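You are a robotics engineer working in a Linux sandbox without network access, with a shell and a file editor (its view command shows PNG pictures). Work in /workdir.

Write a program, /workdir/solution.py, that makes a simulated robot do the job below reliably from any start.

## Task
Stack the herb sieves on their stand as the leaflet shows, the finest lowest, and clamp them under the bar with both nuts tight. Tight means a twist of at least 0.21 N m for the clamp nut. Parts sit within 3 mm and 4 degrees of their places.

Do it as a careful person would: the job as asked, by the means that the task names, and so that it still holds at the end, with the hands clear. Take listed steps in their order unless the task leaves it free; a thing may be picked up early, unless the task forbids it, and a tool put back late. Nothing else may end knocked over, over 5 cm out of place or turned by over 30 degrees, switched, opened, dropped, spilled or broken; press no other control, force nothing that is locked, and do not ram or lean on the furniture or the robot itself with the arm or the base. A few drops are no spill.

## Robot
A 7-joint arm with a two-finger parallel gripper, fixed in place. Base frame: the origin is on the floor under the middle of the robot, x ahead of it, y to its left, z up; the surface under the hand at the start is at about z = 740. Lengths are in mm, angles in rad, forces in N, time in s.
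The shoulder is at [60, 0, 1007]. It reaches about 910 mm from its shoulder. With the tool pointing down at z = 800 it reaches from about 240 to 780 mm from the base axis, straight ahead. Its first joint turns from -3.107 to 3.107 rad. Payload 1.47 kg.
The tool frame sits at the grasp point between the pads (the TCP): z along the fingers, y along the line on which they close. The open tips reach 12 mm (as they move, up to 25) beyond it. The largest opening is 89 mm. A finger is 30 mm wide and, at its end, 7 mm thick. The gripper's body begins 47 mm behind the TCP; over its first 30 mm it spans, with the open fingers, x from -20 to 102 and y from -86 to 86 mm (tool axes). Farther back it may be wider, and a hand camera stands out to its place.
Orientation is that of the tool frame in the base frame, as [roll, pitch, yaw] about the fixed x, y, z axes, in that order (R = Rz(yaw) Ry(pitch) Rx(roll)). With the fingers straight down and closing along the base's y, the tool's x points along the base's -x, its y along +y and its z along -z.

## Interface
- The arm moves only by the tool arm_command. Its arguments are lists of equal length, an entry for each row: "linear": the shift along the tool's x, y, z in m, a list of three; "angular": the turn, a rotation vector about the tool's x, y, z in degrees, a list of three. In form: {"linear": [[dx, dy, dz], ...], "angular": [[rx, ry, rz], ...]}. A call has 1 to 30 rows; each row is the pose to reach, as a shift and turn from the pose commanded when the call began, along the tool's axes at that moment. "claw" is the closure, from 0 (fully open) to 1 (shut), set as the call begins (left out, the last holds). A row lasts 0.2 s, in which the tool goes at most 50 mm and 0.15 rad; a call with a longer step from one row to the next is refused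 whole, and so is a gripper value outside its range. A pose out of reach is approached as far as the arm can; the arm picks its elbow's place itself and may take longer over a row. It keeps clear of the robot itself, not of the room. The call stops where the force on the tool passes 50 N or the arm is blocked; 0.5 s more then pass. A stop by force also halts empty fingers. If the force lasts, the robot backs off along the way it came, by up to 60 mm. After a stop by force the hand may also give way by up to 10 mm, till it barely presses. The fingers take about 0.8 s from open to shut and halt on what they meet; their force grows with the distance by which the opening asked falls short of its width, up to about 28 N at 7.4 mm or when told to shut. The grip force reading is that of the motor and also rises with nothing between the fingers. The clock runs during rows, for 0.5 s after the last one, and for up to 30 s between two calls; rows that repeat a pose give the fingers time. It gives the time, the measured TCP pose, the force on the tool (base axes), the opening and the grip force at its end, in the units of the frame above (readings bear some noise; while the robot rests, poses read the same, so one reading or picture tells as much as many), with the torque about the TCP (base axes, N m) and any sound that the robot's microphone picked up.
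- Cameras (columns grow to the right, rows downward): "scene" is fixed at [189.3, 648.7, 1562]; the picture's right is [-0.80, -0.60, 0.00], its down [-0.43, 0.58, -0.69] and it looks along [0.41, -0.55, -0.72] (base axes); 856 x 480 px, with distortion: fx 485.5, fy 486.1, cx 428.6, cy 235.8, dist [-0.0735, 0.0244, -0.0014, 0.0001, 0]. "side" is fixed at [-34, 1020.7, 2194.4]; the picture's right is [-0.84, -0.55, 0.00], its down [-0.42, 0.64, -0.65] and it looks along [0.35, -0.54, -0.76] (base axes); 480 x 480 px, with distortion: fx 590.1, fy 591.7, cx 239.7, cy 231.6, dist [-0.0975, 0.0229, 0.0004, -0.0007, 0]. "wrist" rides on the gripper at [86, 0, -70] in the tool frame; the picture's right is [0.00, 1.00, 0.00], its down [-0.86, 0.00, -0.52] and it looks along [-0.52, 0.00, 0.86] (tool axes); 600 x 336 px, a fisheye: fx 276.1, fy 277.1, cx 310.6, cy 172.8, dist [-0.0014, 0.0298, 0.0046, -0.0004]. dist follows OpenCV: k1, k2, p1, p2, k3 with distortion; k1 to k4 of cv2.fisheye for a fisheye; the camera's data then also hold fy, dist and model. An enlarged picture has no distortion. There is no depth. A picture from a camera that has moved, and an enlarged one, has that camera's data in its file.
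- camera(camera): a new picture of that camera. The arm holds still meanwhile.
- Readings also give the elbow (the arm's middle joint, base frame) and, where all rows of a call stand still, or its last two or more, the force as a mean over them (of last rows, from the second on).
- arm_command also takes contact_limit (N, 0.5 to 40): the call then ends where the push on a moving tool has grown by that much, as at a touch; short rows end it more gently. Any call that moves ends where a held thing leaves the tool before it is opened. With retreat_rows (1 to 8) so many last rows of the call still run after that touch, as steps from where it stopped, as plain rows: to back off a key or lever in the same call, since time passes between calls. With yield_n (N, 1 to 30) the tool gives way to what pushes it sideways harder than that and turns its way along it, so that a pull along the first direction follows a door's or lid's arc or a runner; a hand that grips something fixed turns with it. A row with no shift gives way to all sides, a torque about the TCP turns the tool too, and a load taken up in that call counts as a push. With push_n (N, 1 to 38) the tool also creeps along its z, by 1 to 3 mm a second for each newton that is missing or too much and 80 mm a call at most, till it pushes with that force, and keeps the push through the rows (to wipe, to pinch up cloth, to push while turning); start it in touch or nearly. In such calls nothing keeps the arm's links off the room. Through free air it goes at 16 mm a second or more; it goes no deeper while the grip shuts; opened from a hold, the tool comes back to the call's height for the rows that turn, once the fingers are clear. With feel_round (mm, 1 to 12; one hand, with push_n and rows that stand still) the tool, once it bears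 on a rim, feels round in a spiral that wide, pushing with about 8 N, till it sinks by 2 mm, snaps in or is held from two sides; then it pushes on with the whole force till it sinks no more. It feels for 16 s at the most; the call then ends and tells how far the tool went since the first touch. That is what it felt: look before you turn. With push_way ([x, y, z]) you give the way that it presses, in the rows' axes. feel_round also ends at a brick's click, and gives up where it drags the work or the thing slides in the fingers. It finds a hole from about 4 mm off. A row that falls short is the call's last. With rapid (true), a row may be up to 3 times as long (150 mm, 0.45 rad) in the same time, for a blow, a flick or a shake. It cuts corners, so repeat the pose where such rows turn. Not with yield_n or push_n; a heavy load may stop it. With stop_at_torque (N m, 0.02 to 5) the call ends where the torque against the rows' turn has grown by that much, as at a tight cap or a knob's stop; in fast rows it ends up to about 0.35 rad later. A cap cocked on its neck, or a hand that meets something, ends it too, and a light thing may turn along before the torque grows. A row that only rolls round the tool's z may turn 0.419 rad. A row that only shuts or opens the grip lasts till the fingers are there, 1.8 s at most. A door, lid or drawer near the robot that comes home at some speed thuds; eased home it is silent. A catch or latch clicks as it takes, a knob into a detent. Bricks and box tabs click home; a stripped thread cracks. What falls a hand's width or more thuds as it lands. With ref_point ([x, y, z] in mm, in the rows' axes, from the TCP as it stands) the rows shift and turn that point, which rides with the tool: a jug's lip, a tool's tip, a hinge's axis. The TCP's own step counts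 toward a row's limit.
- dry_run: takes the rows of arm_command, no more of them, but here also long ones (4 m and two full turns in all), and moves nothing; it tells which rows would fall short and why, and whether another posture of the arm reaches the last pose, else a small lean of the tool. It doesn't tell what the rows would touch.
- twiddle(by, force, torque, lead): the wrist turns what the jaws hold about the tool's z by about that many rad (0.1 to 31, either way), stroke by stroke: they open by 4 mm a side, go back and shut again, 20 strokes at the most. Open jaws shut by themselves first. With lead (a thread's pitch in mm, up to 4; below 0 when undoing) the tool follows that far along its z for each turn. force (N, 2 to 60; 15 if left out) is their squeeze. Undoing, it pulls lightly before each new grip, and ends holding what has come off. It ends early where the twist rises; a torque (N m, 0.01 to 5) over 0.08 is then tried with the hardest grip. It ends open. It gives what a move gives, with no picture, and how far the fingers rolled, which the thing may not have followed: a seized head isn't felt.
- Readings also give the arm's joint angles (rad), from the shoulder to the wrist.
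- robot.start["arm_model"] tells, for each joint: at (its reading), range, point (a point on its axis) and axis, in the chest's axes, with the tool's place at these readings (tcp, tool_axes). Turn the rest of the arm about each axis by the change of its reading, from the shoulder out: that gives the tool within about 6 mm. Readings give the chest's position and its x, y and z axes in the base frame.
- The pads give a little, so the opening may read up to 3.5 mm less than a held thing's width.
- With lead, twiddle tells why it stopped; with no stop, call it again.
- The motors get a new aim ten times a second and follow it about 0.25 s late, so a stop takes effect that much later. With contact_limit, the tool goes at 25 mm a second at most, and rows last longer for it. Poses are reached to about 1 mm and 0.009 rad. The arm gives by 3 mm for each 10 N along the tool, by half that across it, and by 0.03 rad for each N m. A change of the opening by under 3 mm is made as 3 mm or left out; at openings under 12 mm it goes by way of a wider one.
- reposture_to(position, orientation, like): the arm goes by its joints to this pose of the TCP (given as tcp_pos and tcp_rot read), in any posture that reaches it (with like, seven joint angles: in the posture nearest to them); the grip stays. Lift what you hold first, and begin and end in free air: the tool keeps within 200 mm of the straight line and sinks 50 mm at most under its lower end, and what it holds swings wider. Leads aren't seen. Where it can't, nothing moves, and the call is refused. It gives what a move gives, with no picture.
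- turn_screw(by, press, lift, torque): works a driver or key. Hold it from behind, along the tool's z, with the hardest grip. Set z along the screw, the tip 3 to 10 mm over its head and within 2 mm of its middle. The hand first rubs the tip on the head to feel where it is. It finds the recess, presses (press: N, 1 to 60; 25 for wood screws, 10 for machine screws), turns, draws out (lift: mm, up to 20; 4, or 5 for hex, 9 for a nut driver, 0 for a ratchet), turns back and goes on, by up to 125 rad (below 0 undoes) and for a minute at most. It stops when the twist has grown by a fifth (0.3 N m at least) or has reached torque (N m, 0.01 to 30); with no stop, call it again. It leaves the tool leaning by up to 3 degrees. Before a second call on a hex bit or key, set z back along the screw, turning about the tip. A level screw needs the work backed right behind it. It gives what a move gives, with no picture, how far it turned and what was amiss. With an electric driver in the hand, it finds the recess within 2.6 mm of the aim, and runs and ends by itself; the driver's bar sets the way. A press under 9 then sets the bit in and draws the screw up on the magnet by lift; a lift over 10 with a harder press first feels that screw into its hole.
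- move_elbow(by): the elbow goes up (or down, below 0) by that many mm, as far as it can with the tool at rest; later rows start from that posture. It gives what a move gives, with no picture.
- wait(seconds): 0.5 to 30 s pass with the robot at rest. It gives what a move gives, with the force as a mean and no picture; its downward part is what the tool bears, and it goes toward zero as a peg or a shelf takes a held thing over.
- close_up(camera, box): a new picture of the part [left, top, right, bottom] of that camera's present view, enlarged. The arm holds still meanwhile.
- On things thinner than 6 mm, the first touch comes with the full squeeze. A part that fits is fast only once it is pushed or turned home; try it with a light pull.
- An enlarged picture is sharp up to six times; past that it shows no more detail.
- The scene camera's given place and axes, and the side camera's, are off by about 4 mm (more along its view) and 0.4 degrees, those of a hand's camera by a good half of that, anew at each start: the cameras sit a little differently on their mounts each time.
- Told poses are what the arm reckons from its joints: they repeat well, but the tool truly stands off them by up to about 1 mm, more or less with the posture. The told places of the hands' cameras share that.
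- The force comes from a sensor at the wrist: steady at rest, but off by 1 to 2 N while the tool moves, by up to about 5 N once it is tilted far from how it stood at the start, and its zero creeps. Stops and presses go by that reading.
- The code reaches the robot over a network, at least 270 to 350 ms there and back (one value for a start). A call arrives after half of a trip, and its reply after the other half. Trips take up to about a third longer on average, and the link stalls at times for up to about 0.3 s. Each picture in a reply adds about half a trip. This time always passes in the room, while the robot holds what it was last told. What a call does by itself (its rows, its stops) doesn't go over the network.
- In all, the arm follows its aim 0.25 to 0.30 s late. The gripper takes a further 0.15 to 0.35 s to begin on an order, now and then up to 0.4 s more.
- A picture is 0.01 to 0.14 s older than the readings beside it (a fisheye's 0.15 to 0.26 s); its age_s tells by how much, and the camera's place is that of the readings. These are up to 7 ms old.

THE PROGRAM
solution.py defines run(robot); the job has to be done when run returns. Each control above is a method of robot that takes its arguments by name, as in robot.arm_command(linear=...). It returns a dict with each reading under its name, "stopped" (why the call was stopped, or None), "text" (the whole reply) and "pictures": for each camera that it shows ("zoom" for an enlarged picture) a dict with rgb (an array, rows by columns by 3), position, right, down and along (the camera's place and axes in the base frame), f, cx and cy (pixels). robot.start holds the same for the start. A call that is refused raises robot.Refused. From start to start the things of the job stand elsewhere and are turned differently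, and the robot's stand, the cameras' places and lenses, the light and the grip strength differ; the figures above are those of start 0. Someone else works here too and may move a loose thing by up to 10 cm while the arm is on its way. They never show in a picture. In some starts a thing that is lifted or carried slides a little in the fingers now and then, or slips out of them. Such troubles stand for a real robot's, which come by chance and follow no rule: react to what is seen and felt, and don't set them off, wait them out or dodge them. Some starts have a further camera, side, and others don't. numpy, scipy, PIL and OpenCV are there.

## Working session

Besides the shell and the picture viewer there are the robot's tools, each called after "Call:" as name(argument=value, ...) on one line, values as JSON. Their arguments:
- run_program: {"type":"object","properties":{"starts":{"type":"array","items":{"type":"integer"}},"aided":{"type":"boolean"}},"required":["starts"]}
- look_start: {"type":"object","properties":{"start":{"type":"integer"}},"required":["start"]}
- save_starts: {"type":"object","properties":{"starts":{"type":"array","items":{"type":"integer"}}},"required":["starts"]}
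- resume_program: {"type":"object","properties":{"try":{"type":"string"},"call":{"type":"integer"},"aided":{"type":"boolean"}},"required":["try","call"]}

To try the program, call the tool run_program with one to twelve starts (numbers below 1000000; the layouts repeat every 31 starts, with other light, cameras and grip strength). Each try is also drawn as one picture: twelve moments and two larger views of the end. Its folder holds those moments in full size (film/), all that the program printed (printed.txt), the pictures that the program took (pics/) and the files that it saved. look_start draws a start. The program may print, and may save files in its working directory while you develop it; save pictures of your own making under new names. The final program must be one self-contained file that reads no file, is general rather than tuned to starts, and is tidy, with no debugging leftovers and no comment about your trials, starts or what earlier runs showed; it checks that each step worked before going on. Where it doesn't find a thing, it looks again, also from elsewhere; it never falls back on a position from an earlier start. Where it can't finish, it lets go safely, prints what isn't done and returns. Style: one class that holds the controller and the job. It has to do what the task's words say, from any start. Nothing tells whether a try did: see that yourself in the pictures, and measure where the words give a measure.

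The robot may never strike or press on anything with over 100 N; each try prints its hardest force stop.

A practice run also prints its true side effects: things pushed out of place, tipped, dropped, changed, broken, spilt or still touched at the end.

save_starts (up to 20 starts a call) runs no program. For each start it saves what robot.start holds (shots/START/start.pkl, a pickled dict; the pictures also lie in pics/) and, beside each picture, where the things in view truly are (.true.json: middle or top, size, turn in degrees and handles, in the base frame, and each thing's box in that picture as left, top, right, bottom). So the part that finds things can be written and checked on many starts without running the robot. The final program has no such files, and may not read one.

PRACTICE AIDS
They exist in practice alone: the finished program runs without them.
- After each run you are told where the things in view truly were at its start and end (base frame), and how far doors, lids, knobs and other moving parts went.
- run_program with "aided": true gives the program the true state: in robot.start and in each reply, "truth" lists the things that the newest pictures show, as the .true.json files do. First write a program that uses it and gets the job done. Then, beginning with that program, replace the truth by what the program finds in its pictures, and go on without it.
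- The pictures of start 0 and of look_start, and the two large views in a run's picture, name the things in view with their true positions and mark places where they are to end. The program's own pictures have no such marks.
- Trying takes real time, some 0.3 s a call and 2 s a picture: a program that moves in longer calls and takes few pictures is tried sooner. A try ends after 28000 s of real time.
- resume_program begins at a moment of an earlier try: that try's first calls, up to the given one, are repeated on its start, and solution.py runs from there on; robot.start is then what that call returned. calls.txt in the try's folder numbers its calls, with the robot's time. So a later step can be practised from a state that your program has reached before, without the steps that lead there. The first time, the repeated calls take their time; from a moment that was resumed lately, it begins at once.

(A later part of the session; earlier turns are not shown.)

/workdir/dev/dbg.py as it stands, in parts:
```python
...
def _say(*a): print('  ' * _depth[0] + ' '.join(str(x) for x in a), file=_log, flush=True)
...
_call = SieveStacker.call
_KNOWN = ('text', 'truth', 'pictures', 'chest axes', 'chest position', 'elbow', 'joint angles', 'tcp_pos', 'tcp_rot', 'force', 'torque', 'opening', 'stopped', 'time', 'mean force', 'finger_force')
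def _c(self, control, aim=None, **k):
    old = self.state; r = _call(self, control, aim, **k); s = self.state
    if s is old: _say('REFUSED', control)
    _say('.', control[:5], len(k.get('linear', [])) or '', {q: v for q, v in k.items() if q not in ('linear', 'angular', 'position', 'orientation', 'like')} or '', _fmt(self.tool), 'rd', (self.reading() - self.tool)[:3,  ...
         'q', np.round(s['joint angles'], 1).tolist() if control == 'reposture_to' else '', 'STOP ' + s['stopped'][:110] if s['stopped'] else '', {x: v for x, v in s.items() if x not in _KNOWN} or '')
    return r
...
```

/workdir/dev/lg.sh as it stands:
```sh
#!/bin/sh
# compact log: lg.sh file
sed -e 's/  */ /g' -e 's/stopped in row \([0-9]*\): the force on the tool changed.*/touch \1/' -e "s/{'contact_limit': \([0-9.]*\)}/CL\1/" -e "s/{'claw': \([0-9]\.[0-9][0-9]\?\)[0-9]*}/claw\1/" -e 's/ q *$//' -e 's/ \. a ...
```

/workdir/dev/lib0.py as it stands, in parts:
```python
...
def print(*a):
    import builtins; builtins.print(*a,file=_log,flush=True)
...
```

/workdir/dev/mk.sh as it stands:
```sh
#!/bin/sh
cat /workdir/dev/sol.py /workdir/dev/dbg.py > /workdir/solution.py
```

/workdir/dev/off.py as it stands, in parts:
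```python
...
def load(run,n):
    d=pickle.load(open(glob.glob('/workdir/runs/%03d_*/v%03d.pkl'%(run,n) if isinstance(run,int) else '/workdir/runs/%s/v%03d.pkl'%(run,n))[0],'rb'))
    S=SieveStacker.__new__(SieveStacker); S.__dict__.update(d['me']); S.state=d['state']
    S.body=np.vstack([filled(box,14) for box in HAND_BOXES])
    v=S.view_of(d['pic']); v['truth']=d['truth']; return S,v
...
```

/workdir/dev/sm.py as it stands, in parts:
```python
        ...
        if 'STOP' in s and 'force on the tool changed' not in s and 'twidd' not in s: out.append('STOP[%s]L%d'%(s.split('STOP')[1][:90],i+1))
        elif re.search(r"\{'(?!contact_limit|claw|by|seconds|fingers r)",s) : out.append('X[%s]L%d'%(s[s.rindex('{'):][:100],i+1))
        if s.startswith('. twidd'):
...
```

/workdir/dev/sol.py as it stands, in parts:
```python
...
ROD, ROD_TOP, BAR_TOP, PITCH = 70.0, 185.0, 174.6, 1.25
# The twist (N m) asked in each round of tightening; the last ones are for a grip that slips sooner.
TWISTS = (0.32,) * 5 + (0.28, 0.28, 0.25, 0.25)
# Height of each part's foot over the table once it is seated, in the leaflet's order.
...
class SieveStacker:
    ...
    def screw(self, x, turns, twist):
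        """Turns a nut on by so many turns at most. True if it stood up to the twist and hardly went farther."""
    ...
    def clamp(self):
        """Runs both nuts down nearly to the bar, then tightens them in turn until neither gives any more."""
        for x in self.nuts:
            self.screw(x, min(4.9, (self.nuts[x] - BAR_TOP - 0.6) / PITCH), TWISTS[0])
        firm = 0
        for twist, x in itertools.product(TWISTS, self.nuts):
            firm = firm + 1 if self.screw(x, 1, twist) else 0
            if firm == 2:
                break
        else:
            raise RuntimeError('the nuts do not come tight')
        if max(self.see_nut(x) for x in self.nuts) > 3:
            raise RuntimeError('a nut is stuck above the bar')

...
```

```bash
cd /workdir; sed -n '283,345p' runs/017_start1/log.txt > /tmp/x.txt; dev/lg.sh /tmp/x.txt | cut -c1-260 | grep -v claw; echo; sed -n '52,80p' runs/017_start3/log.txt > /tmp/x.txt; dev/lg.sh /tmp/x.txt | cut -c1-240
```

```text
 * look 29 e [ 0.8 -0.7 0.6] 0.33 red(594, -342, 740) t0
 ~ fit 236 <661.2 -385.3 740.0 y0.0 s0.0> d [ 0.7 -0.5 0. ] [0. 0. 0.] q 0.08
 < pick False [ 0.2 47.3 41.1] [-0.1 0.1 -0. ]
 . 1 <675.4 -339.9 855.0 y-17.8 s0.1> rd [-1.6 -1.1 -2.8] F [-0.3, -0.2, 0.5] T [0.02, -0.05, 0.0] op 22.1 q {"joints allow a turn about the tool's z of": [3.491, -2.967]}
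 . 6 <629.7 -314.6 1035.0 y-17.8 s0.1> rd [-1.7 -1.5 -3.5] F [-0.2, -0.2, -0.2] T [0.04, -0.02, 0.01] op 22.1 q {"joints allow a turn about the tool's z of": [3.491, -2.967]}
 . repos <556.7 -318.3 1060.0 y-32.7 s31.0> rd [-0.2 -0.3 -0.4] F [-0.2, -0.1, 0.3] T [0.01, 0.0, 0.0] op 22.1 q [-0.5, 0.0, -0.0, 2.0, 0.0, 0.6, -0.0] 
 * look 30 e [ 0. 1. -0.3] 0.13 
 < detect (red) <513.5 -64.6 740.0 y4.1 s0.2><788.0 6.0 740.0 y90.0 s0.0>red<596.6 -340.3 740.0 y0.0 s0.0>
 < plan_grip (<571.1 -380.5 781.1 y-32.4 s0.0> True) 
 > pick ((red <596.6 -340.3 740.0 y0.0 s0.0>) <571.1 -380.5 781.1 y-32.4 s0.0>) t=188
 > travel (<571.1 -380.5 814.6 y-32.4 s0.0>) t=190
 . 6 <571.1 -380.5 814.6 y-32.4 s0.0> rd [ 0.3 -1.3 2.4] F [0.4, -0.4, 1.6] T [0.04, 0.05, 0.0] op 22.1 q {"joints allow a turn about the tool's z of": [3.491, -3.316]}
 * look 31 e [ 1.1 0.6 -0.1] 0.29 red(594, -342, 740) t0
 ~ fit 236 <596.2 -339.8 740.0 y0.0 s0.0> d [-0.4 0.4 0. ] [0. 0. 0.] q 0.72
 . 1 <570.7 -380.0 814.6 y-32.4 s0.0> rd [-0.2 -0.4 0.4] F [-0.1, -0.2, 0.4] T [0.02, 0.0, 0.01] op 22.1 q {"joints allow a turn about the tool's z of": [3.491, -3.316]}
 . 7 CL5 <570.7 -380.0 781.1 y-32.4 s0.0> rd [-0.6 -1. -0.2] F [-0.4, -0.2, 0.4] T [0.02, -0.05, 0.0] op 22.1 q {"joints allow a turn about the tool's z of": [3.491, -3.316]}
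 * look 32 e [0.1 0.4 0.1] 0.27 red(594, -342, 740) t0
 ~ fit 236 <595.5 -340.0 740.0 y0.0 s0.0> d [-0.7 -0.2 0. ] [0. 0. 0.] q 0.71
 . 1 <570.0 -380.2 781.1 y-32.4 s0.0> rd [-0.6 -1.5 0.5] F [-0.3, -0.1, 0.6] T [0.0, -0.04, -0.01] op 22.1 q {"joints allow a turn about the tool's z of": [3.491, -3.316]}
 . 2 <570.0 -380.2 829.1 y-32.4 s0.0> rd [-0.6 -1.1 0.4] F [-0.4, 0.0, -0.5] T [-0.04, -0.04, 0.0] op 4.8 q {"joints allow a turn about the tool's z of": [3.491, -3.316]}
 < pick True [ -0. -47.6 41.1] [-0. 0. -0.]
 > lower () t=201
 > travel (<516.3 -112.0 933.1 y4.1 s0.2> <509.5 -17.0 933.1 y-175.9 s0.2>) t=201
 . 4 <570.0 -380.2 932.6 y-32.4 s0.0> rd [-1.1 -0.6 0. ] F [-0.2, -0.1, 0.3] T [0.01, -0.03, 0.0] op 0.0 q STOP stopped in row 4: the held thing left the tool; the commanded pose is now the measured one {"joints allow a turn about the tool's z of": [3.491, -3.
 < lower False 
 . 1 <570.0 -380.2 972.6 y-32.4 s0.0> rd [-0.7 -0.5 1. ] F [-0.1, 0.2, 1.2] T [-0.02, -0.04, 0.0] op 18.0 q {"joints allow a turn about the tool's z of": [3.316, -3.142]}
 > inspect (red) t=206
 > travel (<513.5 -64.6 973.0 y-32.4 s0.0>) t=206
 . 8 <513.5 -64.6 973.0 y-32.4 s0.0> rd [-1.4 -0.8 -0.2] F [-0.4, 0.0, 0.6] T [0.0, -0.05, -0.01] op 18.0 q {"joints allow a turn about the tool's z of": [2.618, -3.491]}
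 * look 33 e [-0.5 0.7 -0.3] 0.06 stand(512, -66, 740) t0 catch pan(512, -66, 759) t0 blue(512, -66, 785) t0 green(513, -67, 811) t0 yellow(512, -66, 837) t0
 ~ fit 236 <515.2 -66.4 854.9 y4.1 s1.3> d [ 1.9 -2. -8.1] [-0.2 1.4 0. ] q 0.36
 ~ fit 236 <515.0 -63.3 840.3 y4.0 s3.2> d [ 1.9 1.1 -22.7] [ 2.3 -2.1 0. ] q 0.64
 ~ fit 494 <513.6 -64.8 740.0 y4.0 s0.2> d [ 0.1 -0.2 0. ] [ 0. -0. -0.1] q 0.98
 < see_stand True 
 < inspect None 
 > survey () t=208
 . 2 <513.2 -64.2 1032.8 y-32.4 s0.0> rd [-1. -0.9 -0.4] F [-0.2, 0.0, 0.2] T [-0.01, -0.03, 0.0] op 18.0 q {"joints allow a turn about the tool's z of": [2.618, -3.491]}
 . repos <560.0 -380.0 1115.0 y0.0 s31.0> rd [-0.5 -1.1 0.2] F [0.1, 0.2, 0.7] T [-0.02, 0.07, -0.01] op 18.0 q [-0.9, 0.2, 0.2, 1.5, 0.4, 1.0, -0.9] 
 * look 34 e [ 0.4 1.3 -0.2] 0.13 
 . repos <560.0 0.0 1115.0 y0.0 s31.0> rd [-0.6 0.2 -0.4] F [0.1, -0.2, 0.6] T [0.03, 0.06, 0.02] op 18.0 q [-0.0, -0.3, 0.0, 2.2, 0.0, 0.8, -0.0] 
 * look 35 e [ 0.1 1.1 -0.6] 0.06 
 . repos <560.0 400.0 1115.0 y0.0 s31.0> rd [ 0.1 -0.2 0.3] F [-0.5, -0.2, 0.5] T [0.02, -0.02, 0.01] op 18.0 q [1.0, 0.3, -0.3, 1.5, -0.3, 1.0, 0.9] 
 * look 36 e [-0.1 1.7 -0.5] 0.20 
 < detect (red lid bar nut) <513.6 -64.8 740.0 y4.0 s0.2><788.0 6.0 740.0 y90.0 s0.0>red<599.5 -341.2 740.0 y0.0 s0.0> lid<699.9 391.6 740.0 y0.0 s0.0> bar<687.7 27.1 740.0 y107.4 s0.0> nut<679.4 243.8 740.0 y0.0 s0.0> nut<420.9 244.9 740.0 y0.0 s0.0>

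 . 2 claw0.75 <341.3 -312.6 1059.9 y-47.9 s31.0> rd [0.8 0.2 0. ] F [0.0, 0.5, -0.1] T [-0.07, 0.0, -0.03] op 21.6 q {"joints allow a turn about the tool's z of": [3.84, -3.84]}
 > travel (<349.5 -395.0 814.6 y-48.2 s0.0>) t=50
 . 6 <349.5 -395.0 814.6 y-48.2 s0.0> rd [1.5 0.2 0.2] F [0.0, 0.4, 0.3] T [-0.06, 0.01, 0.0] op 21.6 q {"joints allow a turn about the tool's z of": [3.142, -3.665]}
 * look 11 e [ 0.4 -0.5 0.7] 0.25 catch pan(387, -363, 740) t0
 ~ fit 236 <385.5 -364.3 740.0 y0.0 s0.0> d [ 0.4 -1. 0. ] [0. 0. 0.] q 0.74
 . 1 <350.0 -396.0 814.6 y-48.2 s0.0> rd [ 0.6 0.9 -0.3] F [0.3, 0.0, 0.5] T [-0.01, 0.04, 0.0] op 21.6 q {"joints allow a turn about the tool's z of": [3.142, -3.665]}
 . 7 CL5 <350.0 -396.0 781.1 y-48.2 s0.0> rd [ 0.7 0.9 -0.3] F [0.2, 0.4, 0.2] T [-0.05, 0.03, 0.0] op 21.6 q {"joints allow a turn about the tool's z of": [3.84, -3.665]}
 * look 12 e [ 0.1 0.3 -0.5] 0.29 catch pan(387, -363, 740) t0
 ~ fit 236 <385.9 -364.1 740.0 y0.0 s0.0> d [0.5 0.1 0. ] [0. 0. 0.] q 0.67
 . 1 <350.5 -395.9 781.1 y-48.2 s0.0> rd [ 0.2 1. -0.3] F [0.0, 0.3, 0.4] T [-0.04, 0.01, 0.0] op 21.6 q {"joints allow a turn about the tool's z of": [3.84, -3.665]}
 . 2 claw1.0 <350.5 -395.9 781.1 y-48.2 s0.0> rd [ 0.7 -0. -0.2] F [0.5, 0.0, 0.2] T [-0.01, 0.04, -0.01] op 5.2 q {"joints allow a turn about the tool's z of": [3.84, -3.665]}
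 . 2 <350.5 -395.9 829.0 y-48.2 s0.0> rd [0.6 1. 0. ] F [0.0, 0.3, 0.2] T [-0.05, 0.0, 0.0] op 0.0 q STOP stopped in row 2: the held thing left the tool; the commanded pose is now the measured one {"joints allow a turn about the tool's z of
 < pick False [ 0. -47.6 41.1] [0. 0. 0.]
 . 2 claw0.79 <350.5 -395.9 829.0 y-48.2 s0.0> rd [ 0.6 1. -0.1] F [0.1, 0.2, 0.3] T [-0.03, 0.01, 0.0] op 18.0 q {"joints allow a turn about the tool's z of": [3.142, -3.665]}
 . 1 <350.5 -395.9 869.0 y-48.2 s0.0> rd [1.1 1.3 0.1] F [-0.3, 0.2, 0.0] T [-0.01, -0.04, 0.01] op 18.0 q {"joints allow a turn about the tool's z of": [2.967, -3.665]}
 > survey () t=63
 . 6 <350.5 -395.9 1049.0 y-48.2 s0.0> rd [0.5 0.8 0. ] F [-0.1, 0.1, 0.3] T [-0.02, 0.0, 0.0] op 18.0 q {"joints allow a turn about the tool's z of": [2.967, -3.665]}
 . repos <560.0 -380.0 1115.0 y0.0 s31.0> rd [ 0.6 -0.1 0.1] F [0.2, 0.1, 0.4] T [-0.02, 0.03, -0.01] op 18.0 q [-1.0, 0.2, 0.2, 1.5, 0.4, 1.0, -0.9] 
 * look 13 e [-0. -0.2 0.2] 0.12 
 . repos <560.0 0.0 1115.0 y0.0 s31.0> rd [0.3 0.9 0.7] F [0.0, 0.1, 0.3] T [-0.01, 0.0, -0.01] op 18.0 q [-0.0, -0.3, 0.0, 2.2, -0.0, 0.8, 0.0] 
 * look 14 e [-1. -0.3 0.2] 0.34 
 . repos <560.0 400.0 1115.0 y0.0 s31.0> rd [-0.1 0.9 0.2] F [-0.3, 0.6, 0.1] T [-0.06, -0.02, -0.04] op 18.0 q [1.0, 0.3, -0.2, 1.5, -0.3, 1.1, 0.9] 
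 * look 15 e [-0.6 -0.5 0.1] 0.23 
 < detect (blue green yellow red lid bar pan nut) <499.5 -10.0 740.0 y51.7 s0.1><779.0 -9.0 740.0 y87.0 s0.0>blue<481.6 206.5 740.0 y0.0 s0.0> green<538.9 -258.9 740.0 y0.0 s0.0> yellow<690.9 -224.4 740.0 y0.0 s0.0> red<728.3 -376.9 740.0 y
```

```bash
cd /workdir; python3 - <<'EOF'
s=open('dev/sol.py').read()
def rep(a,b,n=1):
    global s
    assert s.count(a)==n,(s.count(a),a)
    s=s.replace(a,b)
rep("TWISTS = (0.32,) * 5 + (0.28, 0.28, 0.25, 0.25)","TWISTS = (0.32,) * 7 + (0.28, 0.28, 0.25, 0.25)")
rep("""        for x in self.nuts:
            self.screw(x, min(4.9, (self.nuts[x] - BAR_TOP - 0.6) / PITCH), TWISTS[0])
        firm = 0
        for twist, x in itertools.product(TWISTS, self.nuts):
            firm = firm + 1 if self.screw(x, 1, twist) else 0
""","""        firm = 0
        for twist, x in itertools.product(TWISTS, self.nuts):
            turns = np.clip((self.nuts[x] - BAR_TOP) / PITCH, 1.5, 2.6)
            firm = firm + 1 if self.screw(x, turns, twist) else 0
""")
rep('"""Runs both nuts down nearly to the bar, then tightens them in turn until neither gives any more."""','"""Runs the nuts down in turn, so that they meet the bar together, until neither gives any more."""')
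open('dev/sol.py','w').write(s)
d=open('dev/dbg.py').read()
d=d.replace("'mean force', 'finger_force')","'mean force', 'finger_force', \"joints allow a turn about the tool's z of\")")
open('dev/dbg.py','w').write(d)
open('dev/noclamp.py','w').write("\nSieveStacker.clamp = lambda self: _say('> clamp () t=%.0f' % self.state['time'])\n")
EOF
cat dev/sol.py dev/dbg.py dev/noclamp.py > solution.py
```

```text
(no output)
```

Call:
run_program(starts=[2,4,6,7,10,11,12,13], aided=true)

```text
start 2: the program ran to its end; ended at 464 s after 272 calls; force stops 0; side effects: none; picture: runs/018_start2/film.png
truly, at the start (base frame, mm): sieve stand middle [438.0, 66.0, 832.0], turned -141.0 degrees; catch pan middle [576.0, -336.0, 756.0], turned -168.0 degrees; blue sieve middle [435.0, 259.0, 756.0], turned 25.0 degrees; green sieve middle [447.0, -159.0, 756.0], turned -117.0 degrees; yellow sieve middle [673.0, -140.0, 756.0], turned -74.0 degrees; red sieve middle [747.0, -343.0, 756.0], turned -138.0 degrees; sieve lid middle [786.0, 313.0, 756.0], turned 161.0 degrees; clamp bar middle [638.0, 55.0, 747.0], turned 64.0 degrees; clamp nut middle [568.0, 210.0, 748.0], turned 43.0 degrees; clamp nut middle [727.0, 148.0, 748.0], turned 73.0 degrees
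truly, at the end (base frame, mm): sieve stand middle [437.0, 66.0, 832.0], turned -142.0 degrees; catch pan middle [437.0, 67.0, 775.0], turned 77.0 degrees; blue sieve middle [437.0, 66.0, 801.0], turned 30.0 degrees; green sieve middle [437.0, 66.0, 827.0], turned -58.0 degrees; yellow sieve middle [436.0, 66.0, 853.0], turned -24.0 degrees; red sieve middle [436.0, 66.0, 879.0], turned -75.0 degrees; sieve lid middle [436.0, 65.0, 906.0], turned 178.0 degrees; clamp bar middle [436.0, 66.0, 907.0], turned 38.0 degrees; clamp nut middle [382.0, 23.0, 929.0], turned -133.0 degrees; clamp nut middle [492.0, 110.0, 929.0], turned 147.0 degrees

start 4: the program ran to its end; ended at 430 s after 264 calls; force stops 0; side effects: none; picture: runs/018_start4/film.png
truly, at the start (base frame, mm): sieve stand middle [499.0, -142.0, 832.0], turned -15.0 degrees; catch pan middle [467.0, -554.0, 756.0], turned -20.0 degrees; blue sieve middle [711.0, 208.0, 756.0], turned 29.0 degrees; green sieve middle [414.0, -333.0, 756.0], turned 82.0 degrees; yellow sieve middle [676.0, -333.0, 756.0], turned -6.0 degrees; red sieve middle [697.0, -503.0, 756.0], turned 3.0 degrees; sieve lid middle [550.0, 137.0, 756.0], turned -22.0 degrees; clamp bar middle [683.0, -68.0, 747.0], turned 94.0 degrees; clamp nut middle [360.0, 165.0, 748.0], turned -85.0 degrees; clamp nut middle [537.0, 326.0, 748.0], turned -68.0 degrees
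truly, at the end (base frame, mm): sieve stand middle [499.0, -142.0, 832.0], turned -15.0 degrees; catch pan middle [499.0, -142.0, 775.0], turned 20.0 degrees; blue sieve middle [500.0, -141.0, 801.0], turned -5.0 degrees; green sieve middle [500.0, -142.0, 827.0], turned 112.0 degrees; yellow sieve middle [499.0, -141.0, 853.0], turned 8.0 degrees; red sieve middle [500.0, -142.0, 879.0], turned 29.0 degrees; sieve lid middle [499.0, -142.0, 906.0], turned -54.0 degrees; clamp bar middle [500.0, -142.0, 907.0], turned 165.0 degrees; clamp nut middle [566.0, -160.0, 929.0], turned 86.0 degrees; clamp nut middle [431.0, -123.0, 929.0], turned 84.0 degrees; leaflet middle [894.0, -76.0, 873.0], turned -90.0 degrees

start 6: the program ran to its end; ended at 465 s after 269 calls; force stops 0; side effects: none; picture: runs/018_start6/film.png
truly, at the start (base frame, mm): sieve stand middle [511.0, 42.0, 832.0], turned 63.0 degrees; catch pan middle [548.0, -378.0, 756.0], turned -147.0 degrees; blue sieve middle [553.0, 242.0, 756.0], turned -173.0 degrees; green sieve middle [525.0, -208.0, 756.0], turned 119.0 degrees; yellow sieve middle [667.0, -160.0, 756.0], turned -80.0 degrees; red sieve middle [783.0, -404.0, 756.0], turned -123.0 degrees; sieve lid middle [744.0, 286.0, 756.0], turned 152.0 degrees; clamp bar middle [693.0, 18.0, 747.0], turned -99.0 degrees; clamp nut middle [462.0, 394.0, 748.0], turned 27.0 degrees; clamp nut middle [542.0, 482.0, 748.0], turned 31.0 degrees
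truly, at the end (base frame, mm): sieve stand middle [511.0, 42.0, 832.0], turned 64.0 degrees; catch pan middle [511.0, 42.0, 775.0], turned -47.0 degrees; blue sieve middle [511.0, 42.0, 801.0], turned -137.0 degrees; green sieve middle [510.0, 42.0, 827.0], turned -154.0 degrees; yellow sieve middle [510.0, 42.0, 853.0], turned 178.0 degrees; red sieve middle [510.0, 43.0, 879.0], turned -33.0 degrees; sieve lid middle [511.0, 43.0, 906.0], turned -167.0 degrees; clamp bar middle [510.0, 43.0, 907.0], turned -116.0 degrees; clamp nut middle [542.0, 105.0, 929.0], turned -156.0 degrees; clamp nut middle [479.0, -21.0, 929.0], turned -169.0 degrees

start 7: the program ran to its end; ended at 483 s after 295 calls; force stops 0; side effects: none; picture: runs/018_start7/film.png
truly, at the start (base frame, mm): sieve stand middle [510.0, -5.0, 832.0], turned 18.0 degrees; catch pan middle [515.0, -443.0, 756.0], turned 77.0 degrees; blue sieve middle [460.0, 201.0, 756.0], turned 162.0 degrees; green sieve middle [484.0, -252.0, 756.0], turned 13.0 degrees; yellow sieve middle [656.0, -297.0, 756.0], turned 30.0 degrees; red sieve middle [821.0, -396.0, 756.0], turned -166.0 degrees; sieve lid middle [797.0, 312.0, 756.0], turned -8.0 degrees; clamp bar middle [697.0, -31.0, 747.0], turned 108.0 degrees; clamp nut middle [562.0, 387.0, 748.0], turned 174.0 degrees; clamp nut middle [626.0, 368.0, 748.0], turned 132.0 degrees
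truly, at the end (base frame, mm): sieve stand middle [510.0, -5.0, 832.0], turned 18.0 degrees; catch pan middle [510.0, -5.0, 775.0], turned 140.0 degrees; blue sieve middle [510.0, -5.0, 801.0], turned 154.0 degrees; green sieve middle [510.0, -5.0, 827.0], turned 61.0 degrees; yellow sieve middle [510.0, -5.0, 853.0], turned 71.0 degrees; red sieve middle [510.0, -5.0, 879.0], turned -113.0 degrees; sieve lid middle [510.0, -6.0, 906.0], turned -13.0 degrees; clamp bar middle [510.0, -6.0, 907.0], turned -162.0 degrees; clamp nut middle [577.0, 16.0, 929.0], turned 15.0 degrees; clamp nut middle [648.0, 329.0, 748.0], turned -84.0 degrees; lemon balm canister middle [935.0, 355.0, 811.0], turned -95.0 degrees; nettle canister middle [925.0, 465.0, 811.0], turned -87.0 degrees
Stopped: the nut part could not be picked up. Not done: tighten both nuts

start 10: the program ran to its end; ended at 416 s after 245 calls; force stops 0; side effects: none; picture: runs/018_start10/film.png
truly, at the start (base frame, mm): sieve stand middle [514.0, -64.0, 832.0], turned 77.0 degrees; catch pan middle [437.0, -444.0, 756.0], turned 29.0 degrees; blue sieve middle [455.0, 203.0, 756.0], turned -36.0 degrees; green sieve middle [534.0, -258.0, 756.0], turned 0.0 degrees; yellow sieve middle [684.0, -183.0, 756.0], turned 111.0 degrees; red sieve middle [766.0, -462.0, 756.0], turned 179.0 degrees; sieve lid middle [739.0, 373.0, 756.0], turned -44.0 degrees; clamp bar middle [690.0, 106.0, 747.0], turned -166.0 degrees; clamp nut middle [642.0, 176.0, 748.0], turned -78.0 degrees; clamp nut middle [561.0, 410.0, 748.0], turned 129.0 degrees
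truly, at the end (base frame, mm): sieve stand middle [513.0, -63.0, 832.0], turned 77.0 degrees; catch pan middle [514.0, -63.0, 775.0], turned 157.0 degrees; blue sieve middle [513.0, -63.0, 801.0], turned -165.0 degrees; green sieve middle [513.0, -63.0, 827.0], turned 106.0 degrees; yellow sieve middle [513.0, -63.0, 853.0], turned -155.0 degrees; red sieve middle [513.0, -63.0, 879.0], turned -70.0 degrees; sieve lid middle [513.0, -64.0, 906.0], turned 4.0 degrees; clamp bar middle [513.0, -63.0, 907.0], turned -103.0 degrees; clamp nut middle [498.0, -132.0, 929.0], turned 88.0 degrees; clamp nut middle [529.0, 5.0, 929.0], turned -63.0 degrees

start 11: the program ran to its end; ended at 431 s after 246 calls; force stops 0; side effects: none; picture: runs/018_start11/film.png
truly, at the start (base frame, mm): sieve stand middle [498.0, 32.0, 832.0], turned -86.0 degrees; catch pan middle [479.0, -316.0, 756.0], turned -41.0 degrees; blue sieve middle [428.0, 357.0, 756.0], turned -152.0 degrees; green sieve middle [504.0, -157.0, 756.0], turned 162.0 degrees; yellow sieve middle [704.0, -127.0, 756.0], turned -85.0 degrees; red sieve middle [739.0, -348.0, 756.0], turned -69.0 degrees; sieve lid middle [802.0, 386.0, 756.0], turned 78.0 degrees; clamp bar middle [633.0, 225.0, 747.0], turned 4.0 degrees; clamp nut middle [436.0, 177.0, 748.0], turned 114.0 degrees; clamp nut middle [543.0, 398.0, 748.0], turned -28.0 degrees
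truly, at the end (base frame, mm): sieve stand middle [498.0, 32.0, 832.0], turned -86.0 degrees; catch pan middle [499.0, 32.0, 775.0], turned 90.0 degrees; blue sieve middle [498.0, 33.0, 801.0], turned -102.0 degrees; green sieve middle [498.0, 32.0, 827.0], turned -85.0 degrees; yellow sieve middle [497.0, 32.0, 853.0], turned 35.0 degrees; red sieve middle [498.0, 32.0, 879.0], turned 50.0 degrees; sieve lid middle [498.0, 31.0, 906.0], turned 100.0 degrees; clamp bar middle [498.0, 32.0, 907.0], turned 94.0 degrees; clamp nut middle [503.0, -38.0, 929.0], turned -52.0 degrees; clamp nut middle [493.0, 102.0, 929.0], turned 151.0 degrees; leaflet middle [885.0, -20.0, 873.0], turned -93.0 degrees

start 12: the program ran to its end; ended at 451 s after 263 calls; force stops 0; side effects: none; picture: runs/018_start12/film.png
truly, at the start (base frame, mm): sieve stand middle [430.0, 113.0, 832.0], turned 154.0 degrees; catch pan middle [430.0, -353.0, 756.0], turned 102.0 degrees; blue sieve middle [550.0, 443.0, 756.0], turned 163.0 degrees; green sieve middle [422.0, -96.0, 756.0], turned 8.0 degrees; yellow sieve middle [706.0, -150.0, 756.0], turned -88.0 degrees; red sieve middle [583.0, -288.0, 756.0], turned -150.0 degrees; sieve lid middle [693.0, 441.0, 756.0], turned -7.0 degrees; clamp bar middle [715.0, 17.0, 747.0], turned 116.0 degrees; clamp nut middle [644.0, 271.0, 748.0], turned 122.0 degrees; clamp nut middle [720.0, 197.0, 748.0], turned 31.0 degrees
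truly, at the end (base frame, mm): sieve stand middle [430.0, 113.0, 832.0], turned 154.0 degrees; catch pan middle [431.0, 114.0, 775.0], turned 119.0 degrees; blue sieve middle [431.0, 114.0, 801.0], turned 96.0 degrees; green sieve middle [431.0, 114.0, 827.0], turned -3.0 degrees; yellow sieve middle [431.0, 113.0, 853.0], turned -101.0 degrees; red sieve middle [430.0, 113.0, 879.0], turned -146.0 degrees; sieve lid middle [430.0, 114.0, 906.0], turned -68.0 degrees; clamp bar middle [431.0, 114.0, 907.0], turned 154.0 degrees; clamp nut middle [367.0, 144.0, 929.0], turned -24.0 degrees; clamp nut middle [493.0, 83.0, 929.0], turned -157.0 degrees; leaflet middle [886.0, 45.0, 873.0], turned -90.0 degrees

start 13: the program ran to its end; ended at 400 s after 228 calls; force stops 0; side effects: none; picture: runs/018_start13/film.png
truly, at the start (base frame, mm): sieve stand middle [439.0, 116.0, 832.0], turned 127.0 degrees; catch pan middle [364.0, -307.0, 756.0], turned 98.0 degrees; blue sieve middle [511.0, 413.0, 756.0], turned 98.0 degrees; green sieve middle [532.0, -117.0, 756.0], turned 28.0 degrees; yellow sieve middle [697.0, -107.0, 756.0], turned -97.0 degrees; red sieve middle [567.0, -367.0, 756.0], turned 161.0 degrees; sieve lid middle [710.0, 502.0, 756.0], turned -112.0 degrees; clamp bar middle [663.0, 87.0, 747.0], turned 52.0 degrees; clamp nut middle [606.0, 236.0, 748.0], turned -65.0 degrees; clamp nut middle [662.0, 312.0, 748.0], turned 68.0 degrees
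truly, at the end (base frame, mm): sieve stand middle [439.0, 116.0, 832.0], turned 127.0 degrees; catch pan middle [440.0, 116.0, 775.0], turned 90.0 degrees; blue sieve middle [439.0, 115.0, 801.0], turned 2.0 degrees; green sieve middle [440.0, 116.0, 827.0], turned -11.0 degrees; yellow sieve middle [439.0, 116.0, 853.0], turned -124.0 degrees; red sieve middle [439.0, 116.0, 879.0], turned 144.0 degrees; sieve lid middle [438.0, 116.0, 906.0], turned 158.0 degrees; clamp bar middle [440.0, 116.0, 907.0], turned -54.0 degrees; clamp nut middle [397.0, 172.0, 929.0], turned 147.0 degrees; clamp nut middle [481.0, 60.0, 929.0], turned -100.0 degrees
```

```bash
cd /workdir; python3 dev/sm.py runs/018_*
```

```text
== runs/018_start10
.95 .71 .87 .87 .94 .99 .87 .70 .74 .91 .80 .69 calibrate True fix [0.1 0.2 0.3] [-0.14, 0.06, 0.01] stand <512.0 -63.3 740.0 y77.0 s0.1> 
 pan@35: .67 .69 h.77 .87 X[{'stopped in row 9': "the force on the tool changed by as much as was asked; the commanded pose now ]L75 .76 .97 
 blue@70: .80 .82 h.71 .88 X[{'stopped in row 8': "the force on the tool changed by as much as was asked; the commanded pose now ]L132 .67 .97 
 green@104: .80 .73 h.73 .93 X[{'stopped in row 8': "the force on the tool changed by as much as was asked; the commanded pose now ]L189 .61 .91 
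 yellow@136: .83 .82 h.79 .95 X[{'stopped in row 8': "the force on the tool changed by as much as was asked; the commanded pose now ]L247 .78 .90 
 red@168: .76 .69 setdown X[{'stopped in row 10': "the force on the tool changed by as much as was asked; the commanded pose now]L295 .68 .69 h.71 .95 X[{'stopped in row 8': "the force on the tool changed by as much as was asked; the commanded pose now ]L339 .71 .90 
 lid@229: .72 .78 setdown X[{'stopped in row 10': "the force on the tool changed by as much as was asked; the commanded pose now]L387 .78 .79 h.84 .89 X[{'stopped in row 8': "the force on the tool changed by as much as was asked; the commanded pose now ]L432 .90 .89 
 bar@291: .93 .88 h.96 .83 X[{'stopped in row 18': "the force on the tool changed by as much as was asked; the commanded pose now]L490 .97 .91 
 70.00@328: .88 .89 h.82 .98 X[{'stopped in row 7': "the force on the tool changed by as much as was asked; the commanded pose now ]L546 X[{'stopped in row 4': "the force on the tool changed by as much as was asked; the commanded pose now ]L550 
 -70.00@370: .86 .90 h.83 .63 X[{'stopped in row 7': "the force on the tool changed by as much as was asked; the commanded pose now ]L597 X[{'stopped in row 3': "the force on the tool changed by as much as was asked; the commanded pose now ]L601 
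 clamp@415: cpu 18.5
== runs/018_start11
.96 .85 .96 .92 .91 1 .91 .80 .74 .95 .81 .76 calibrate True fix [ 2.4 -1.6 -0.4] [-0.19, 0.02, -0.01] stand <497.4 33.1 740.0 y94.1 s0.1> 
 pan@37: .81 .76 h.79 .89 X[{'stopped in row 9': "the force on the tool changed by as much as was asked; the commanded pose now ]L74 .82 .97 
 blue@73: .83 .78 h.73 .93 X[{'stopped in row 9': "the force on the tool changed by as much as was asked; the commanded pose now ]L131 .61 .98 
 green@106: .80 .76 h.74 .95 X[{'stopped in row 9': "the force on the tool changed by as much as was asked; the commanded pose now ]L189 .70 .94 
 yellow@141: .81 .80 h.75 .98 X[{'stopped in row 9': "the force on the tool changed by as much as was asked; the commanded pose now ]L246 .84 .90 
 red@177: .73 .76 setdown X[{'stopped in row 10': "the force on the tool changed by as much as was asked; the commanded pose now]L294 .77 .78 h.72 .98 X[{'stopped in row 9': "the force on the tool changed by as much as was asked; the commanded pose now ]L338 .73 .91 
 lid@242: .91 .88 setdown X[{'stopped in row 10': "the force on the tool changed by as much as was asked; the commanded pose now]L386 .85 .75 h.87 .89 X[{'stopped in row 9': "the force on the tool changed by as much as was asked; the commanded pose now ]L431 .91 .90 
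 bar@305: .97 .93 h.95 .77 X[{'stopped in row 18': "the force on the tool changed by as much as was asked; the commanded pose now]L489 .97 .89 
 70.00@341: .95 .95 h.90 .98 X[{'stopped in row 6': "the force on the tool changed by as much as was asked; the commanded pose now ]L547 X[{'stopped in row 5': "the force on the tool changed by as much as was asked; the commanded pose now ]L551 
 -70.00@385: .93 .95 h.87 .60 X[{'stopped in row 7': "the force on the tool changed by as much as was asked; the commanded pose now ]L598 X[{'stopped in row 4': "the force on the tool changed by as much as was asked; the commanded pose now ]L602 
 clamp@430: cpu 19.5
== runs/018_start12
.92 .92 .83 .91 .98 .97 .87 .96 .88 .96 .79 .86 calibrate True fix [-1.7 3.2 -2.3] [-0.23, -0.08, -0.03] stand <431.5 112.6 740.0 y153.9 s0.0> 
 pan@36: .83 .81 h.89 .92 X[{'stopped in row 8': "the force on the tool changed by as much as was asked; the commanded pose now ]L75 .88 .97 
 blue@73: .69 .75 h.80 .88 X[{'stopped in row 8': "the force on the tool changed by as much as was asked; the commanded pose now ]L131 .82 .96 
 green@105: .81 .79 h.85 .92 X[{'stopped in row 8': "the force on the tool changed by as much as was asked; the commanded pose now ]L189 .78 .90 
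 yellow@139: .85 .82 h.74 .95 X[{'stopped in row 8': "the force on the tool changed by as much as was asked; the commanded pose now ]L246 .84 .88 
 red@173: .80 .77 h.81 .96 X[{'stopped in row 8': "the force on the tool changed by as much as was asked; the commanded pose now ]L303 .79 .87 
 lid@206: .87 .82 setdown X[{'stopped in row 10': "the force on the tool changed by as much as was asked; the commanded pose now]L351 .80 .77 h.87 .88 X[{'stopped in row 8': "the force on the tool changed by as much as was asked; the commanded pose now ]L396 .94 .87 
 bar@270: .90 .79 h.85 .74 X[{'stopped in row 18': "the force on the tool changed by as much as was asked; the commanded pose now]L454 .90 .71 .91 .82 h.88 .65 X[{'stopped in row 18': "the force on the tool changed by as much as was asked; the commanded pose now]L499 .93 .74 .94 .72 h.94 .25 .98 X[{'stopped in row 17': "the force on the tool changed by as much as was asked; the commanded pose now]L545 .89 .82 
 70.00@359: .93 .96 h.84 .98 X[{'stopped in row 6': "the force on the tool changed by as much as was asked; the commanded pose now ]L603 X[{'stopped in row 3': "the force on the tool changed by as much as was asked; the commanded pose now ]L607 
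 -70.00@403: .92 .94 h.94 .00 .93 X[{'stopped in row 6': "the force on the tool changed by as much as was asked; the commanded pose now ]L655 X[{'stopped in row 4': "the force on the tool changed by as much as was asked; the commanded pose now ]L659 
 clamp@449: cpu 20.5
== runs/018_start13
.95 .79 .89 .94 .91 .99 .92 .97 .75 .97 .67 .94 calibrate True fix [ 1.3 -0.8 -1.5] [-0.02, 0.45, 0.03] stand <439.8 115.4 740.0 y126.6 s0.1> 
 pan@34: REFUSED reposture_to .82 .70 h.80 .93 X[{'stopped in row 8': "the force on the tool changed by as much as was asked; the commanded pose now ]L77 .83 .98 
 blue@74: .77 .76 h.79 .90 X[{'stopped in row 8': "the force on the tool changed by as much as was asked; the commanded pose now ]L134 .75 .97 
 green@108: .79 .78 h.85 .94 X[{'stopped in row 8': "the force on the tool changed by as much as was asked; the commanded pose now ]L191 .73 .92 
 yellow@140: .82 .80 h.80 .95 X[{'stopped in row 8': "the force on the tool changed by as much as was asked; the commanded pose now ]L248 .82 .92 
 red@176: .76 .80 h.85 .93 X[{'stopped in row 8': "the force on the tool changed by as much as was asked; the commanded pose now ]L305 .80 .89 
 lid@212: .91 .83 setdown X[{'stopped in row 10': "the force on the tool changed by as much as was asked; the commanded pose now]L353 .75 .76 h.88 .89 X[{'stopped in row 8': "the force on the tool changed by as much as was asked; the commanded pose now ]L398 .93 .90 
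 bar@274: .90 .71 h.97 .88 X[{'stopped in row 17': "the force on the tool changed by as much as was asked; the commanded pose now]L456 .90 .90 
 70.00@312: .95 .96 h.92 .99 X[{'stopped in row 5': "the force on the tool changed by as much as was asked; the commanded pose now ]L514 X[{'stopped in row 3': "the force on the tool changed by as much as was asked; the commanded pose now ]L518 
 -70.00@357: .94 .97 h.97 .44 .94 X[{'stopped in row 6': "the force on the tool changed by as much as was asked; the commanded pose now ]L564 X[{'stopped in row 4': "the force on the tool changed by as much as was asked; the commanded pose now ]L568 
 clamp@398: cpu 18.1
== runs/018_start2
.95 .70 .78 .83 .72 .79 .91 .62 .65 .92 .66 .71 calibrate True fix [-0.4 -0.1 -3.7] [-0.12, -0.23, -0.15] stand <436.6 66.5 740.0 y38.6 s0.1> 
 pan@43: .12 PICK-FAIL(L58) .71 .75 h.83 .86 X[{'stopped in row 9': "the force on the tool changed by as much as was asked; the commanded pose now ]L100 .78 .97 
 blue@90: .66 .74 h.67(SLID -0. 0.2 -3.1 0.2 0.8 0. L152) .89 X[{'stopped in row 9': "the force on the tool changed by as much as was asked; the commanded pose now ]L157 .59 .95 .58 .49 PICK-FAIL(L186) .59 .96 
 green@135: REFUSED reposture_to .70 .72 h.80(SLID 0.4 -0.4 -3.3 -0.2 0.3 -0. L238) .90 X[{'stopped in row 9': "the force on the tool changed by as much as was asked; the commanded pose now ]L243 .62 .91 
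 yellow@171: .80 .69 h.72 .94 X[{'stopped in row 9': "the force on the tool changed by as much as was asked; the commanded pose now ]L301 .68 .90 
 red@204: .60 .70 setdown X[{'stopped in row 10': "the force on the tool changed by as much as was asked; the commanded pose now]L349 .68 .67 h.70 .97 X[{'stopped in row 8': "the force on the tool changed by as much as was asked; the commanded pose now ]L394 .70 .91 
 lid@267: .79 .79 setdown X[{'stopped in row 10': "the force on the tool changed by as much as was asked; the commanded pose now]L442 .74 .75 h.81 .87 X[{'stopped in row 9': "the force on the tool changed by as much as was asked; the commanded pose now ]L487 .90 .90 
 bar@330: .85 .76 h.93 .90 X[{'stopped in row 17': "the force on the tool changed by as much as was asked; the commanded pose now]L545 .89 .89 
 70.00@367: .80 .81 h.81(SLID -2.1 0. -1.4 -0.3 2.4 -0. L598) .73 X[{'stopped in row 7': "the force on the tool changed by as much as was asked; the commanded pose now ]L603 X[{'stopped in row 5': "the force on the tool changed by as much as was asked; the commanded pose now ]L607 
 -70.00@412: .87 .89 h.93 .95 X[{'stopped in row 4': "the force on the tool changed by as much as was asked; the commanded pose now ]L654 h.91(SLID -2.3 -0. -9.3 0.1 1.6 0. L659) .94 X[{'stopped in row 6': "the force on the tool changed by as much as was asked; the commanded pose now ]L664 X[{'stopped in row 4': "the force on the tool changed by as much as was asked; the commanded pose now ]L668 
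 clamp@462: cpu 21.9
== runs/018_start4
.95 .76 .91 .92 .87 .72 .89 .97 .83 .90 .93 .90 calibrate True fix [ 1.1 2.3 -0.1] [0.27, 0.1, 0.03] stand <499.1 -142.2 740.0 y164.6 s0.1> 
 pan@38: .72 .70 h.80(SLID -1.2 -0.1 -4.8 -0.5 -0.4 0. L69) .89 X[{'stopped in row 8': "the force on the tool changed by as much as was asked; the commanded pose now ]L74 .86 .96 
 blue@69: .77 .79 h.77 .86 X[{'stopped in row 8': "the force on the tool changed by as much as was asked; the commanded pose now ]L130 .70 .94 
 green@99: .76 .71 h.74 .92 X[{'stopped in row 6': "the force on the tool changed by as much as was asked; the commanded pose now ]L188 h.74(SLID -0.3 0. -4.4 -0.1 -0. 0. L193) .93 X[{'stopped in row 8': "the force on the tool changed by as much as was asked; the commanded pose now ]L198 .73 .89 
 yellow@135: .78 .72 h.74(SLID -0. -0.2 -7.2 -0.1 -0.8 -0. L250) .92 X[{'stopped in row 7': "the force on the tool changed by as much as was asked; the commanded pose now ]L255 h.77(SLID -0.1 -0.1 -3.3 -0. 0.2 -0. L260) .93 X[{'stopped in row 8': "the force on the tool changed by as much as was asked; the commanded pose now ]L265 .84 .87 
 red@170: .76 .83 setdown X[{'stopped in row 10': "the force on the tool changed by as much as was asked; the commanded pose now]L313 .75 .77 h.78 .94 X[{'stopped in row 8': "the force on the tool changed by as much as was asked; the commanded pose now ]L357 .78 .88 
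 lid@228: .81 .74 h.90 .87 X[{'stopped in row 8': "the force on the tool changed by as much as was asked; the commanded pose now ]L415 .93 .88 
 bar@258: .94 .88 STOP[ stopped in row 2: the held thing left the tool; the commanded pose is now the measured on]L456 PICK-FAIL(L457) SURVEY .92 .87 h.90 .71 X[{'stopped in row 17': "the force on the tool changed by as much as was asked; the commanded pose now]L511 .95 .76 
 70.00@330: .92 .06 PICK-FAIL(L550) .94 .94 h.90 .99 X[{'stopped in row 7': "the force on the tool changed by as much as was asked; the commanded pose now ]L591 X[{'stopped in row 4': "the force on the tool changed by as much as was asked; the commanded pose now ]L595 
 -70.00@384: .93 .95 h.88 .48 X[{'stopped in row 7': "the force on the tool changed by as much as was asked; the commanded pose now ]L642 X[{'stopped in row 4': "the force on the tool changed by as much as was asked; the commanded pose now ]L646 
 clamp@428: cpu 22.9
== runs/018_start6
.96 .72 .93 .90 .96 .98 .93 .63 .79 .95 .90 .74 calibrate True fix [-0.3 -0.3 -3.2] [0.19, -0.09, -0.03] stand <509.5 42.3 740.0 y63.2 s0.1> 
 pan@35: .80 .78 h.81 .88 X[{'stopped in row 9': "the force on the tool changed by as much as was asked; the commanded pose now ]L74 .86 .98 
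 blue@73: .74 .79 STOP[ stopped in row 4: the held thing left the tool; the commanded pose is now the measured on]L120 TRAVEL-FAIL(L121) LOWER-FAIL(L122) .40 .61 .97 INSPECT-NONE(L137) SURVEY .76 .84 h.77 .92 X[{'stopped in row 8': "the force on the tool changed by as much as was asked; the commanded pose now ]L187 .77 .98 
 green@144: .78 .81 h.75 .95 X[{'stopped in row 9': "the force on the tool changed by as much as was asked; the commanded pose now ]L244 .72 .93 
 yellow@177: .80 .84 h.90 .93 X[{'stopped in row 9': "the force on the tool changed by as much as was asked; the commanded pose now ]L302 .84 .87 
 red@214: .86 .66 setdown X[{'stopped in row 10': "the force on the tool changed by as much as was asked; the commanded pose now]L350 .77 .81 h.75 .95 X[{'stopped in row 9': "the force on the tool changed by as much as was asked; the commanded pose now ]L394 .81 .90 
 lid@274: .84 .76 setdown X[{'stopped in row 10': "the force on the tool changed by as much as was asked; the commanded pose now]L442 .81 .79 h.87 .91 X[{'stopped in row 9': "the force on the tool changed by as much as was asked; the commanded pose now ]L487 .93 .90 
 bar@335: .90 .65 h.98 .89 X[{'stopped in row 18': "the force on the tool changed by as much as was asked; the commanded pose now]L545 .91 .89 
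 70.00@372: .94 .94 h.90 .98 X[{'stopped in row 6': "the force on the tool changed by as much as was asked; the commanded pose now ]L603 X[{'stopped in row 4': "the force on the tool changed by as much as was asked; the commanded pose now ]L607 
 -70.00@416: .94 .93 h.89 .95 X[{'stopped in row 6': "the force on the tool changed by as much as was asked; the commanded pose now ]L654 X[{'stopped in row 5': "the force on the tool changed by as much as was asked; the commanded pose now ]L658 
 clamp@463: cpu 24.2
== runs/018_start7
.97 .85 .77 .90 .67 .92 .94 .85 .86 .93 .87 .95 calibrate True fix [-1. 0.6 -2.9] [0.08, 0.22, 0.04] stand <510.0 -7.1 740.0 y17.7 s0.0> 
 pan@34: .79 .73 h.88 .89 X[{'stopped in row 8': "the force on the tool changed by as much as was asked; the commanded pose now ]L74 .86 .96 
 blue@67: .77 .72 h.76 .89 X[{'stopped in row 8': "the force on the tool changed by as much as was asked; the commanded pose now ]L132 .75 .97 
 green@97: .81 .78 h.73(SLID -0.6 0.4 -2.9 0.5 0. 0. L185) .92 X[{'stopped in row 8': "the force on the tool changed by as much as was asked; the commanded pose now ]L190 .70 .92 
 yellow@128: .62 .86 h.83(SLID -0.3 0.3 -4.1 -0. -0.6 0. L243) .93 X[{'stopped in row 8': "the force on the tool changed by as much as was asked; the commanded pose now ]L248 .79 .89 
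 red@159: .82 .62 setdown STOP[ stopped in row 7: the held thing left the tool; the commanded pose is now the measured on]L293 TRAVEL-FAIL(L294) .75 .79 h.74 .92 X[{'stopped in row 8': "the force on the tool changed by as much as was asked; the commanded pose now ]L339 .77 .91 
 lid@216: .71 .86 setdown X[{'stopped in row 10': "the force on the tool changed by as much as was asked; the commanded pose now]L387 .81 .76 h.88 .90 X[{'stopped in row 8': "the force on the tool changed by as much as was asked; the commanded pose now ]L432 .94 .90 
 bar@276: .92 .76 h.93 .91 X[{'stopped in row 17': "the force on the tool changed by as much as was asked; the commanded pose now]L490 .97 .88 
 70.00@312: .94 .94 h.93(SLID -1.7 -0. -3.9 -0.2 1.4 -0. L541) .60 X[{'stopped in row 6': "the force on the tool changed by as much as was asked; the commanded pose now ]L546 X[{'stopped in row 4': "the force on the tool changed by as much as was asked; the commanded pose now ]L550 
 -70.00@353: .94 .95 PICK-FAIL(L581) SURVEY .49 PICK-FAIL(L612) .49 PICK-FAIL(L632) .49 PICK-FAIL(L652) .49 PICK-FAIL(L672) .47 PICK-FAIL(L692) .54 .43 PICK-FAIL(L716) .47 PICK-FAIL(L736) cpu 23.5
```

```bash
cd /workdir; sed -i "s/(?!contact_limit|claw|by|seconds|fingers r)/(?!contact_limit|claw|by|seconds|fingers r|stopped in row)/" dev/sm.py
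sed -i "s/ if x not in _KNOWN}/ if x not in _KNOWN and not x.startswith('stopped in')}/" dev/dbg.py
cat > dev/ll.sh <<'EOF'
#!/bin/sh
sed -n "$2p" /workdir/runs/$1/log.txt | sed "s/{'stopped in row.*//" > /tmp/x.txt; /workdir/dev/lg.sh /tmp/x.txt | grep -v claw | sed -e 's/rd \[[^]]*\]//' -e 's/ T \[[^]]*\]//' -e 's/ q *$//' | cut -c1-${3:-200}
EOF
chmod +x dev/ll.sh; dev/ll.sh 018_start7 570,613; python3 -c "
import pickle,glob
f=sorted(glob.glob('runs/018_start7/v*.pkl'))[-1]; print(f)
print([t for t in pickle.load(open(f,'rb'))['truth'] if 'nut' in t['name']])"
```

```text
 . 6 <625.7 365.7 814.7 y32.9 s0.0>  F [0.0, 0.0, 0.2] op 51.6
 * look 54 e [ 0.5 -0.8 1.7] 0.24 nut(626, 368, 740) t0
 ~ fit 38 <625.7 366.8 740.0 y0.0 s0.0> d [-0. 1.2 0. ] [0. 0. 0.] q 0.94
 . 1 <625.7 366.8 814.7 y32.9 s0.0>  F [-0.1, 0.2, 0.4] op 51.2
 . 10 CL5 <625.7 366.8 768.7 y32.9 s0.0>  F [0.3, 0.0, 0.0] op 51.2
 * look 55 e [-0.1 -1. -1.1] 0.26 nut(626, 368, 740) t0
 ~ fit 38 <625.6 366.8 740.0 y0.0 s0.0> d [-0.1 -0.1 0. ] [0. 0. 0.] q 0.95
 . 1 <625.6 366.8 768.7 y32.9 s0.0>  F [-0.3, 0.0, -0.3] op 51.2
 . 2 <625.6 366.8 816.7 y32.9 s0.0>  F [0.0, 0.0, -0.4] op 23.6
 < pick False [ 0. -0. 28.7] [-0. -0. -0.]
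 . 1 <625.6 366.8 856.7 y32.9 s0.0>  F [0.0, -0.1, 0.2] op 42.4
 > survey () t=377
 . 6 <606.1 354.1 1036.7 y32.9 s0.0>  F [0.0, 0.0, 0.2] op 42.4
 . repos <560.0 380.0 1115.0 y0.0 s31.0>  F [0.1, 0.1, -0.2] op 42.4 q [1.0, 0.2, -0.2, 1.5, -0.4, 1.0, 0.9] 
 * look 56 e [-0.4 -1.2 -0.6] 0.24 
 . repos <560.0 0.0 1115.0 y0.0 s31.0>  F [-0.3, 0.1, -0.3] op 42.4 q [0.0, -0.3, -0.0, 2.2, -0.0, 0.8, -0.0] 
 * look 57 e [-0.2 -1.3 -0.3] 0.22 
 . repos <560.0 -400.0 1115.0 y0.0 s31.0>  F [0.0, -0.1, 0.2] op 42.4 q [-1.0, 0.3, 0.2, 1.5, 0.4, 1.1, -0.9] 
 * look 58 e [-0. -0.8 -0.1] 0.24 
 < detect (nut) <509.8 -7.3 740.0 y17.9 s0.0><770.0 -6.0 740.0 y90.0 s0.0>nut<647.0 327.2 740.0 y0.0 s0.0>
 < survey None 
 . repos <575.3 287.2 1060.0 y29.1 s31.0>  F [-0.1, 0.3, 0.2] op 42.4 q [0.4, 0.0, 0.2, 2.0, -0.0, 0.6, 0.0] 
 * look 59 e [-0. -1.6 -0.1] 0.11 
 < detect (nut) <509.8 -7.3 740.0 y17.9 s0.0><770.0 -6.0 740.0 y90.0 s0.0>nut<647.5 326.7 740.0 y0.0 s0.0>
 < plan_grip (<647.5 326.7 768.7 y29.1 s0.0> True) 
 > pick ((nut <647.5 326.7 740.0 y0.0 s0.0>) <647.5 326.7 768.7 y29.1 s0.0>) t=393
 > travel (<647.5 326.7 814.7 y29.1 s0.0>) t=395
 . 6 <647.5 326.7 814.7 y29.1 s0.0>  F [0.4, 0.5, 1.4] op 52.4
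 * look 60 e [ 0.5 -1.1 0.2] 0.20 nut(648, 329, 740) t180
 ~ fit 38 <651.6 329.2 740.0 y0.0 s0.0> d [4.1 2.6 0. ] [0. 0. 0.] q 0.49
 < pick False [ 0. -0. 28.7] [-0. -0. -0.]
runs/018_start7/v073.pkl
[{'name': 'clamp nut', 'centre': [577.0, 16.0, 929.0], 'size': [30.0, 30.0, 16.0], 'yaw': 15.0, 'tilt': 0, 'foot_top_z': [921.0, 937.0]}, {'name': 'clamp nut', 'centre': [648.0, 329.0, 748.0], 'size': [30.0, 30.0, 16.0], 'yaw': -84.0, 'tilt': 180, 'foot_top_z': [740.0, 756.0]}]
```

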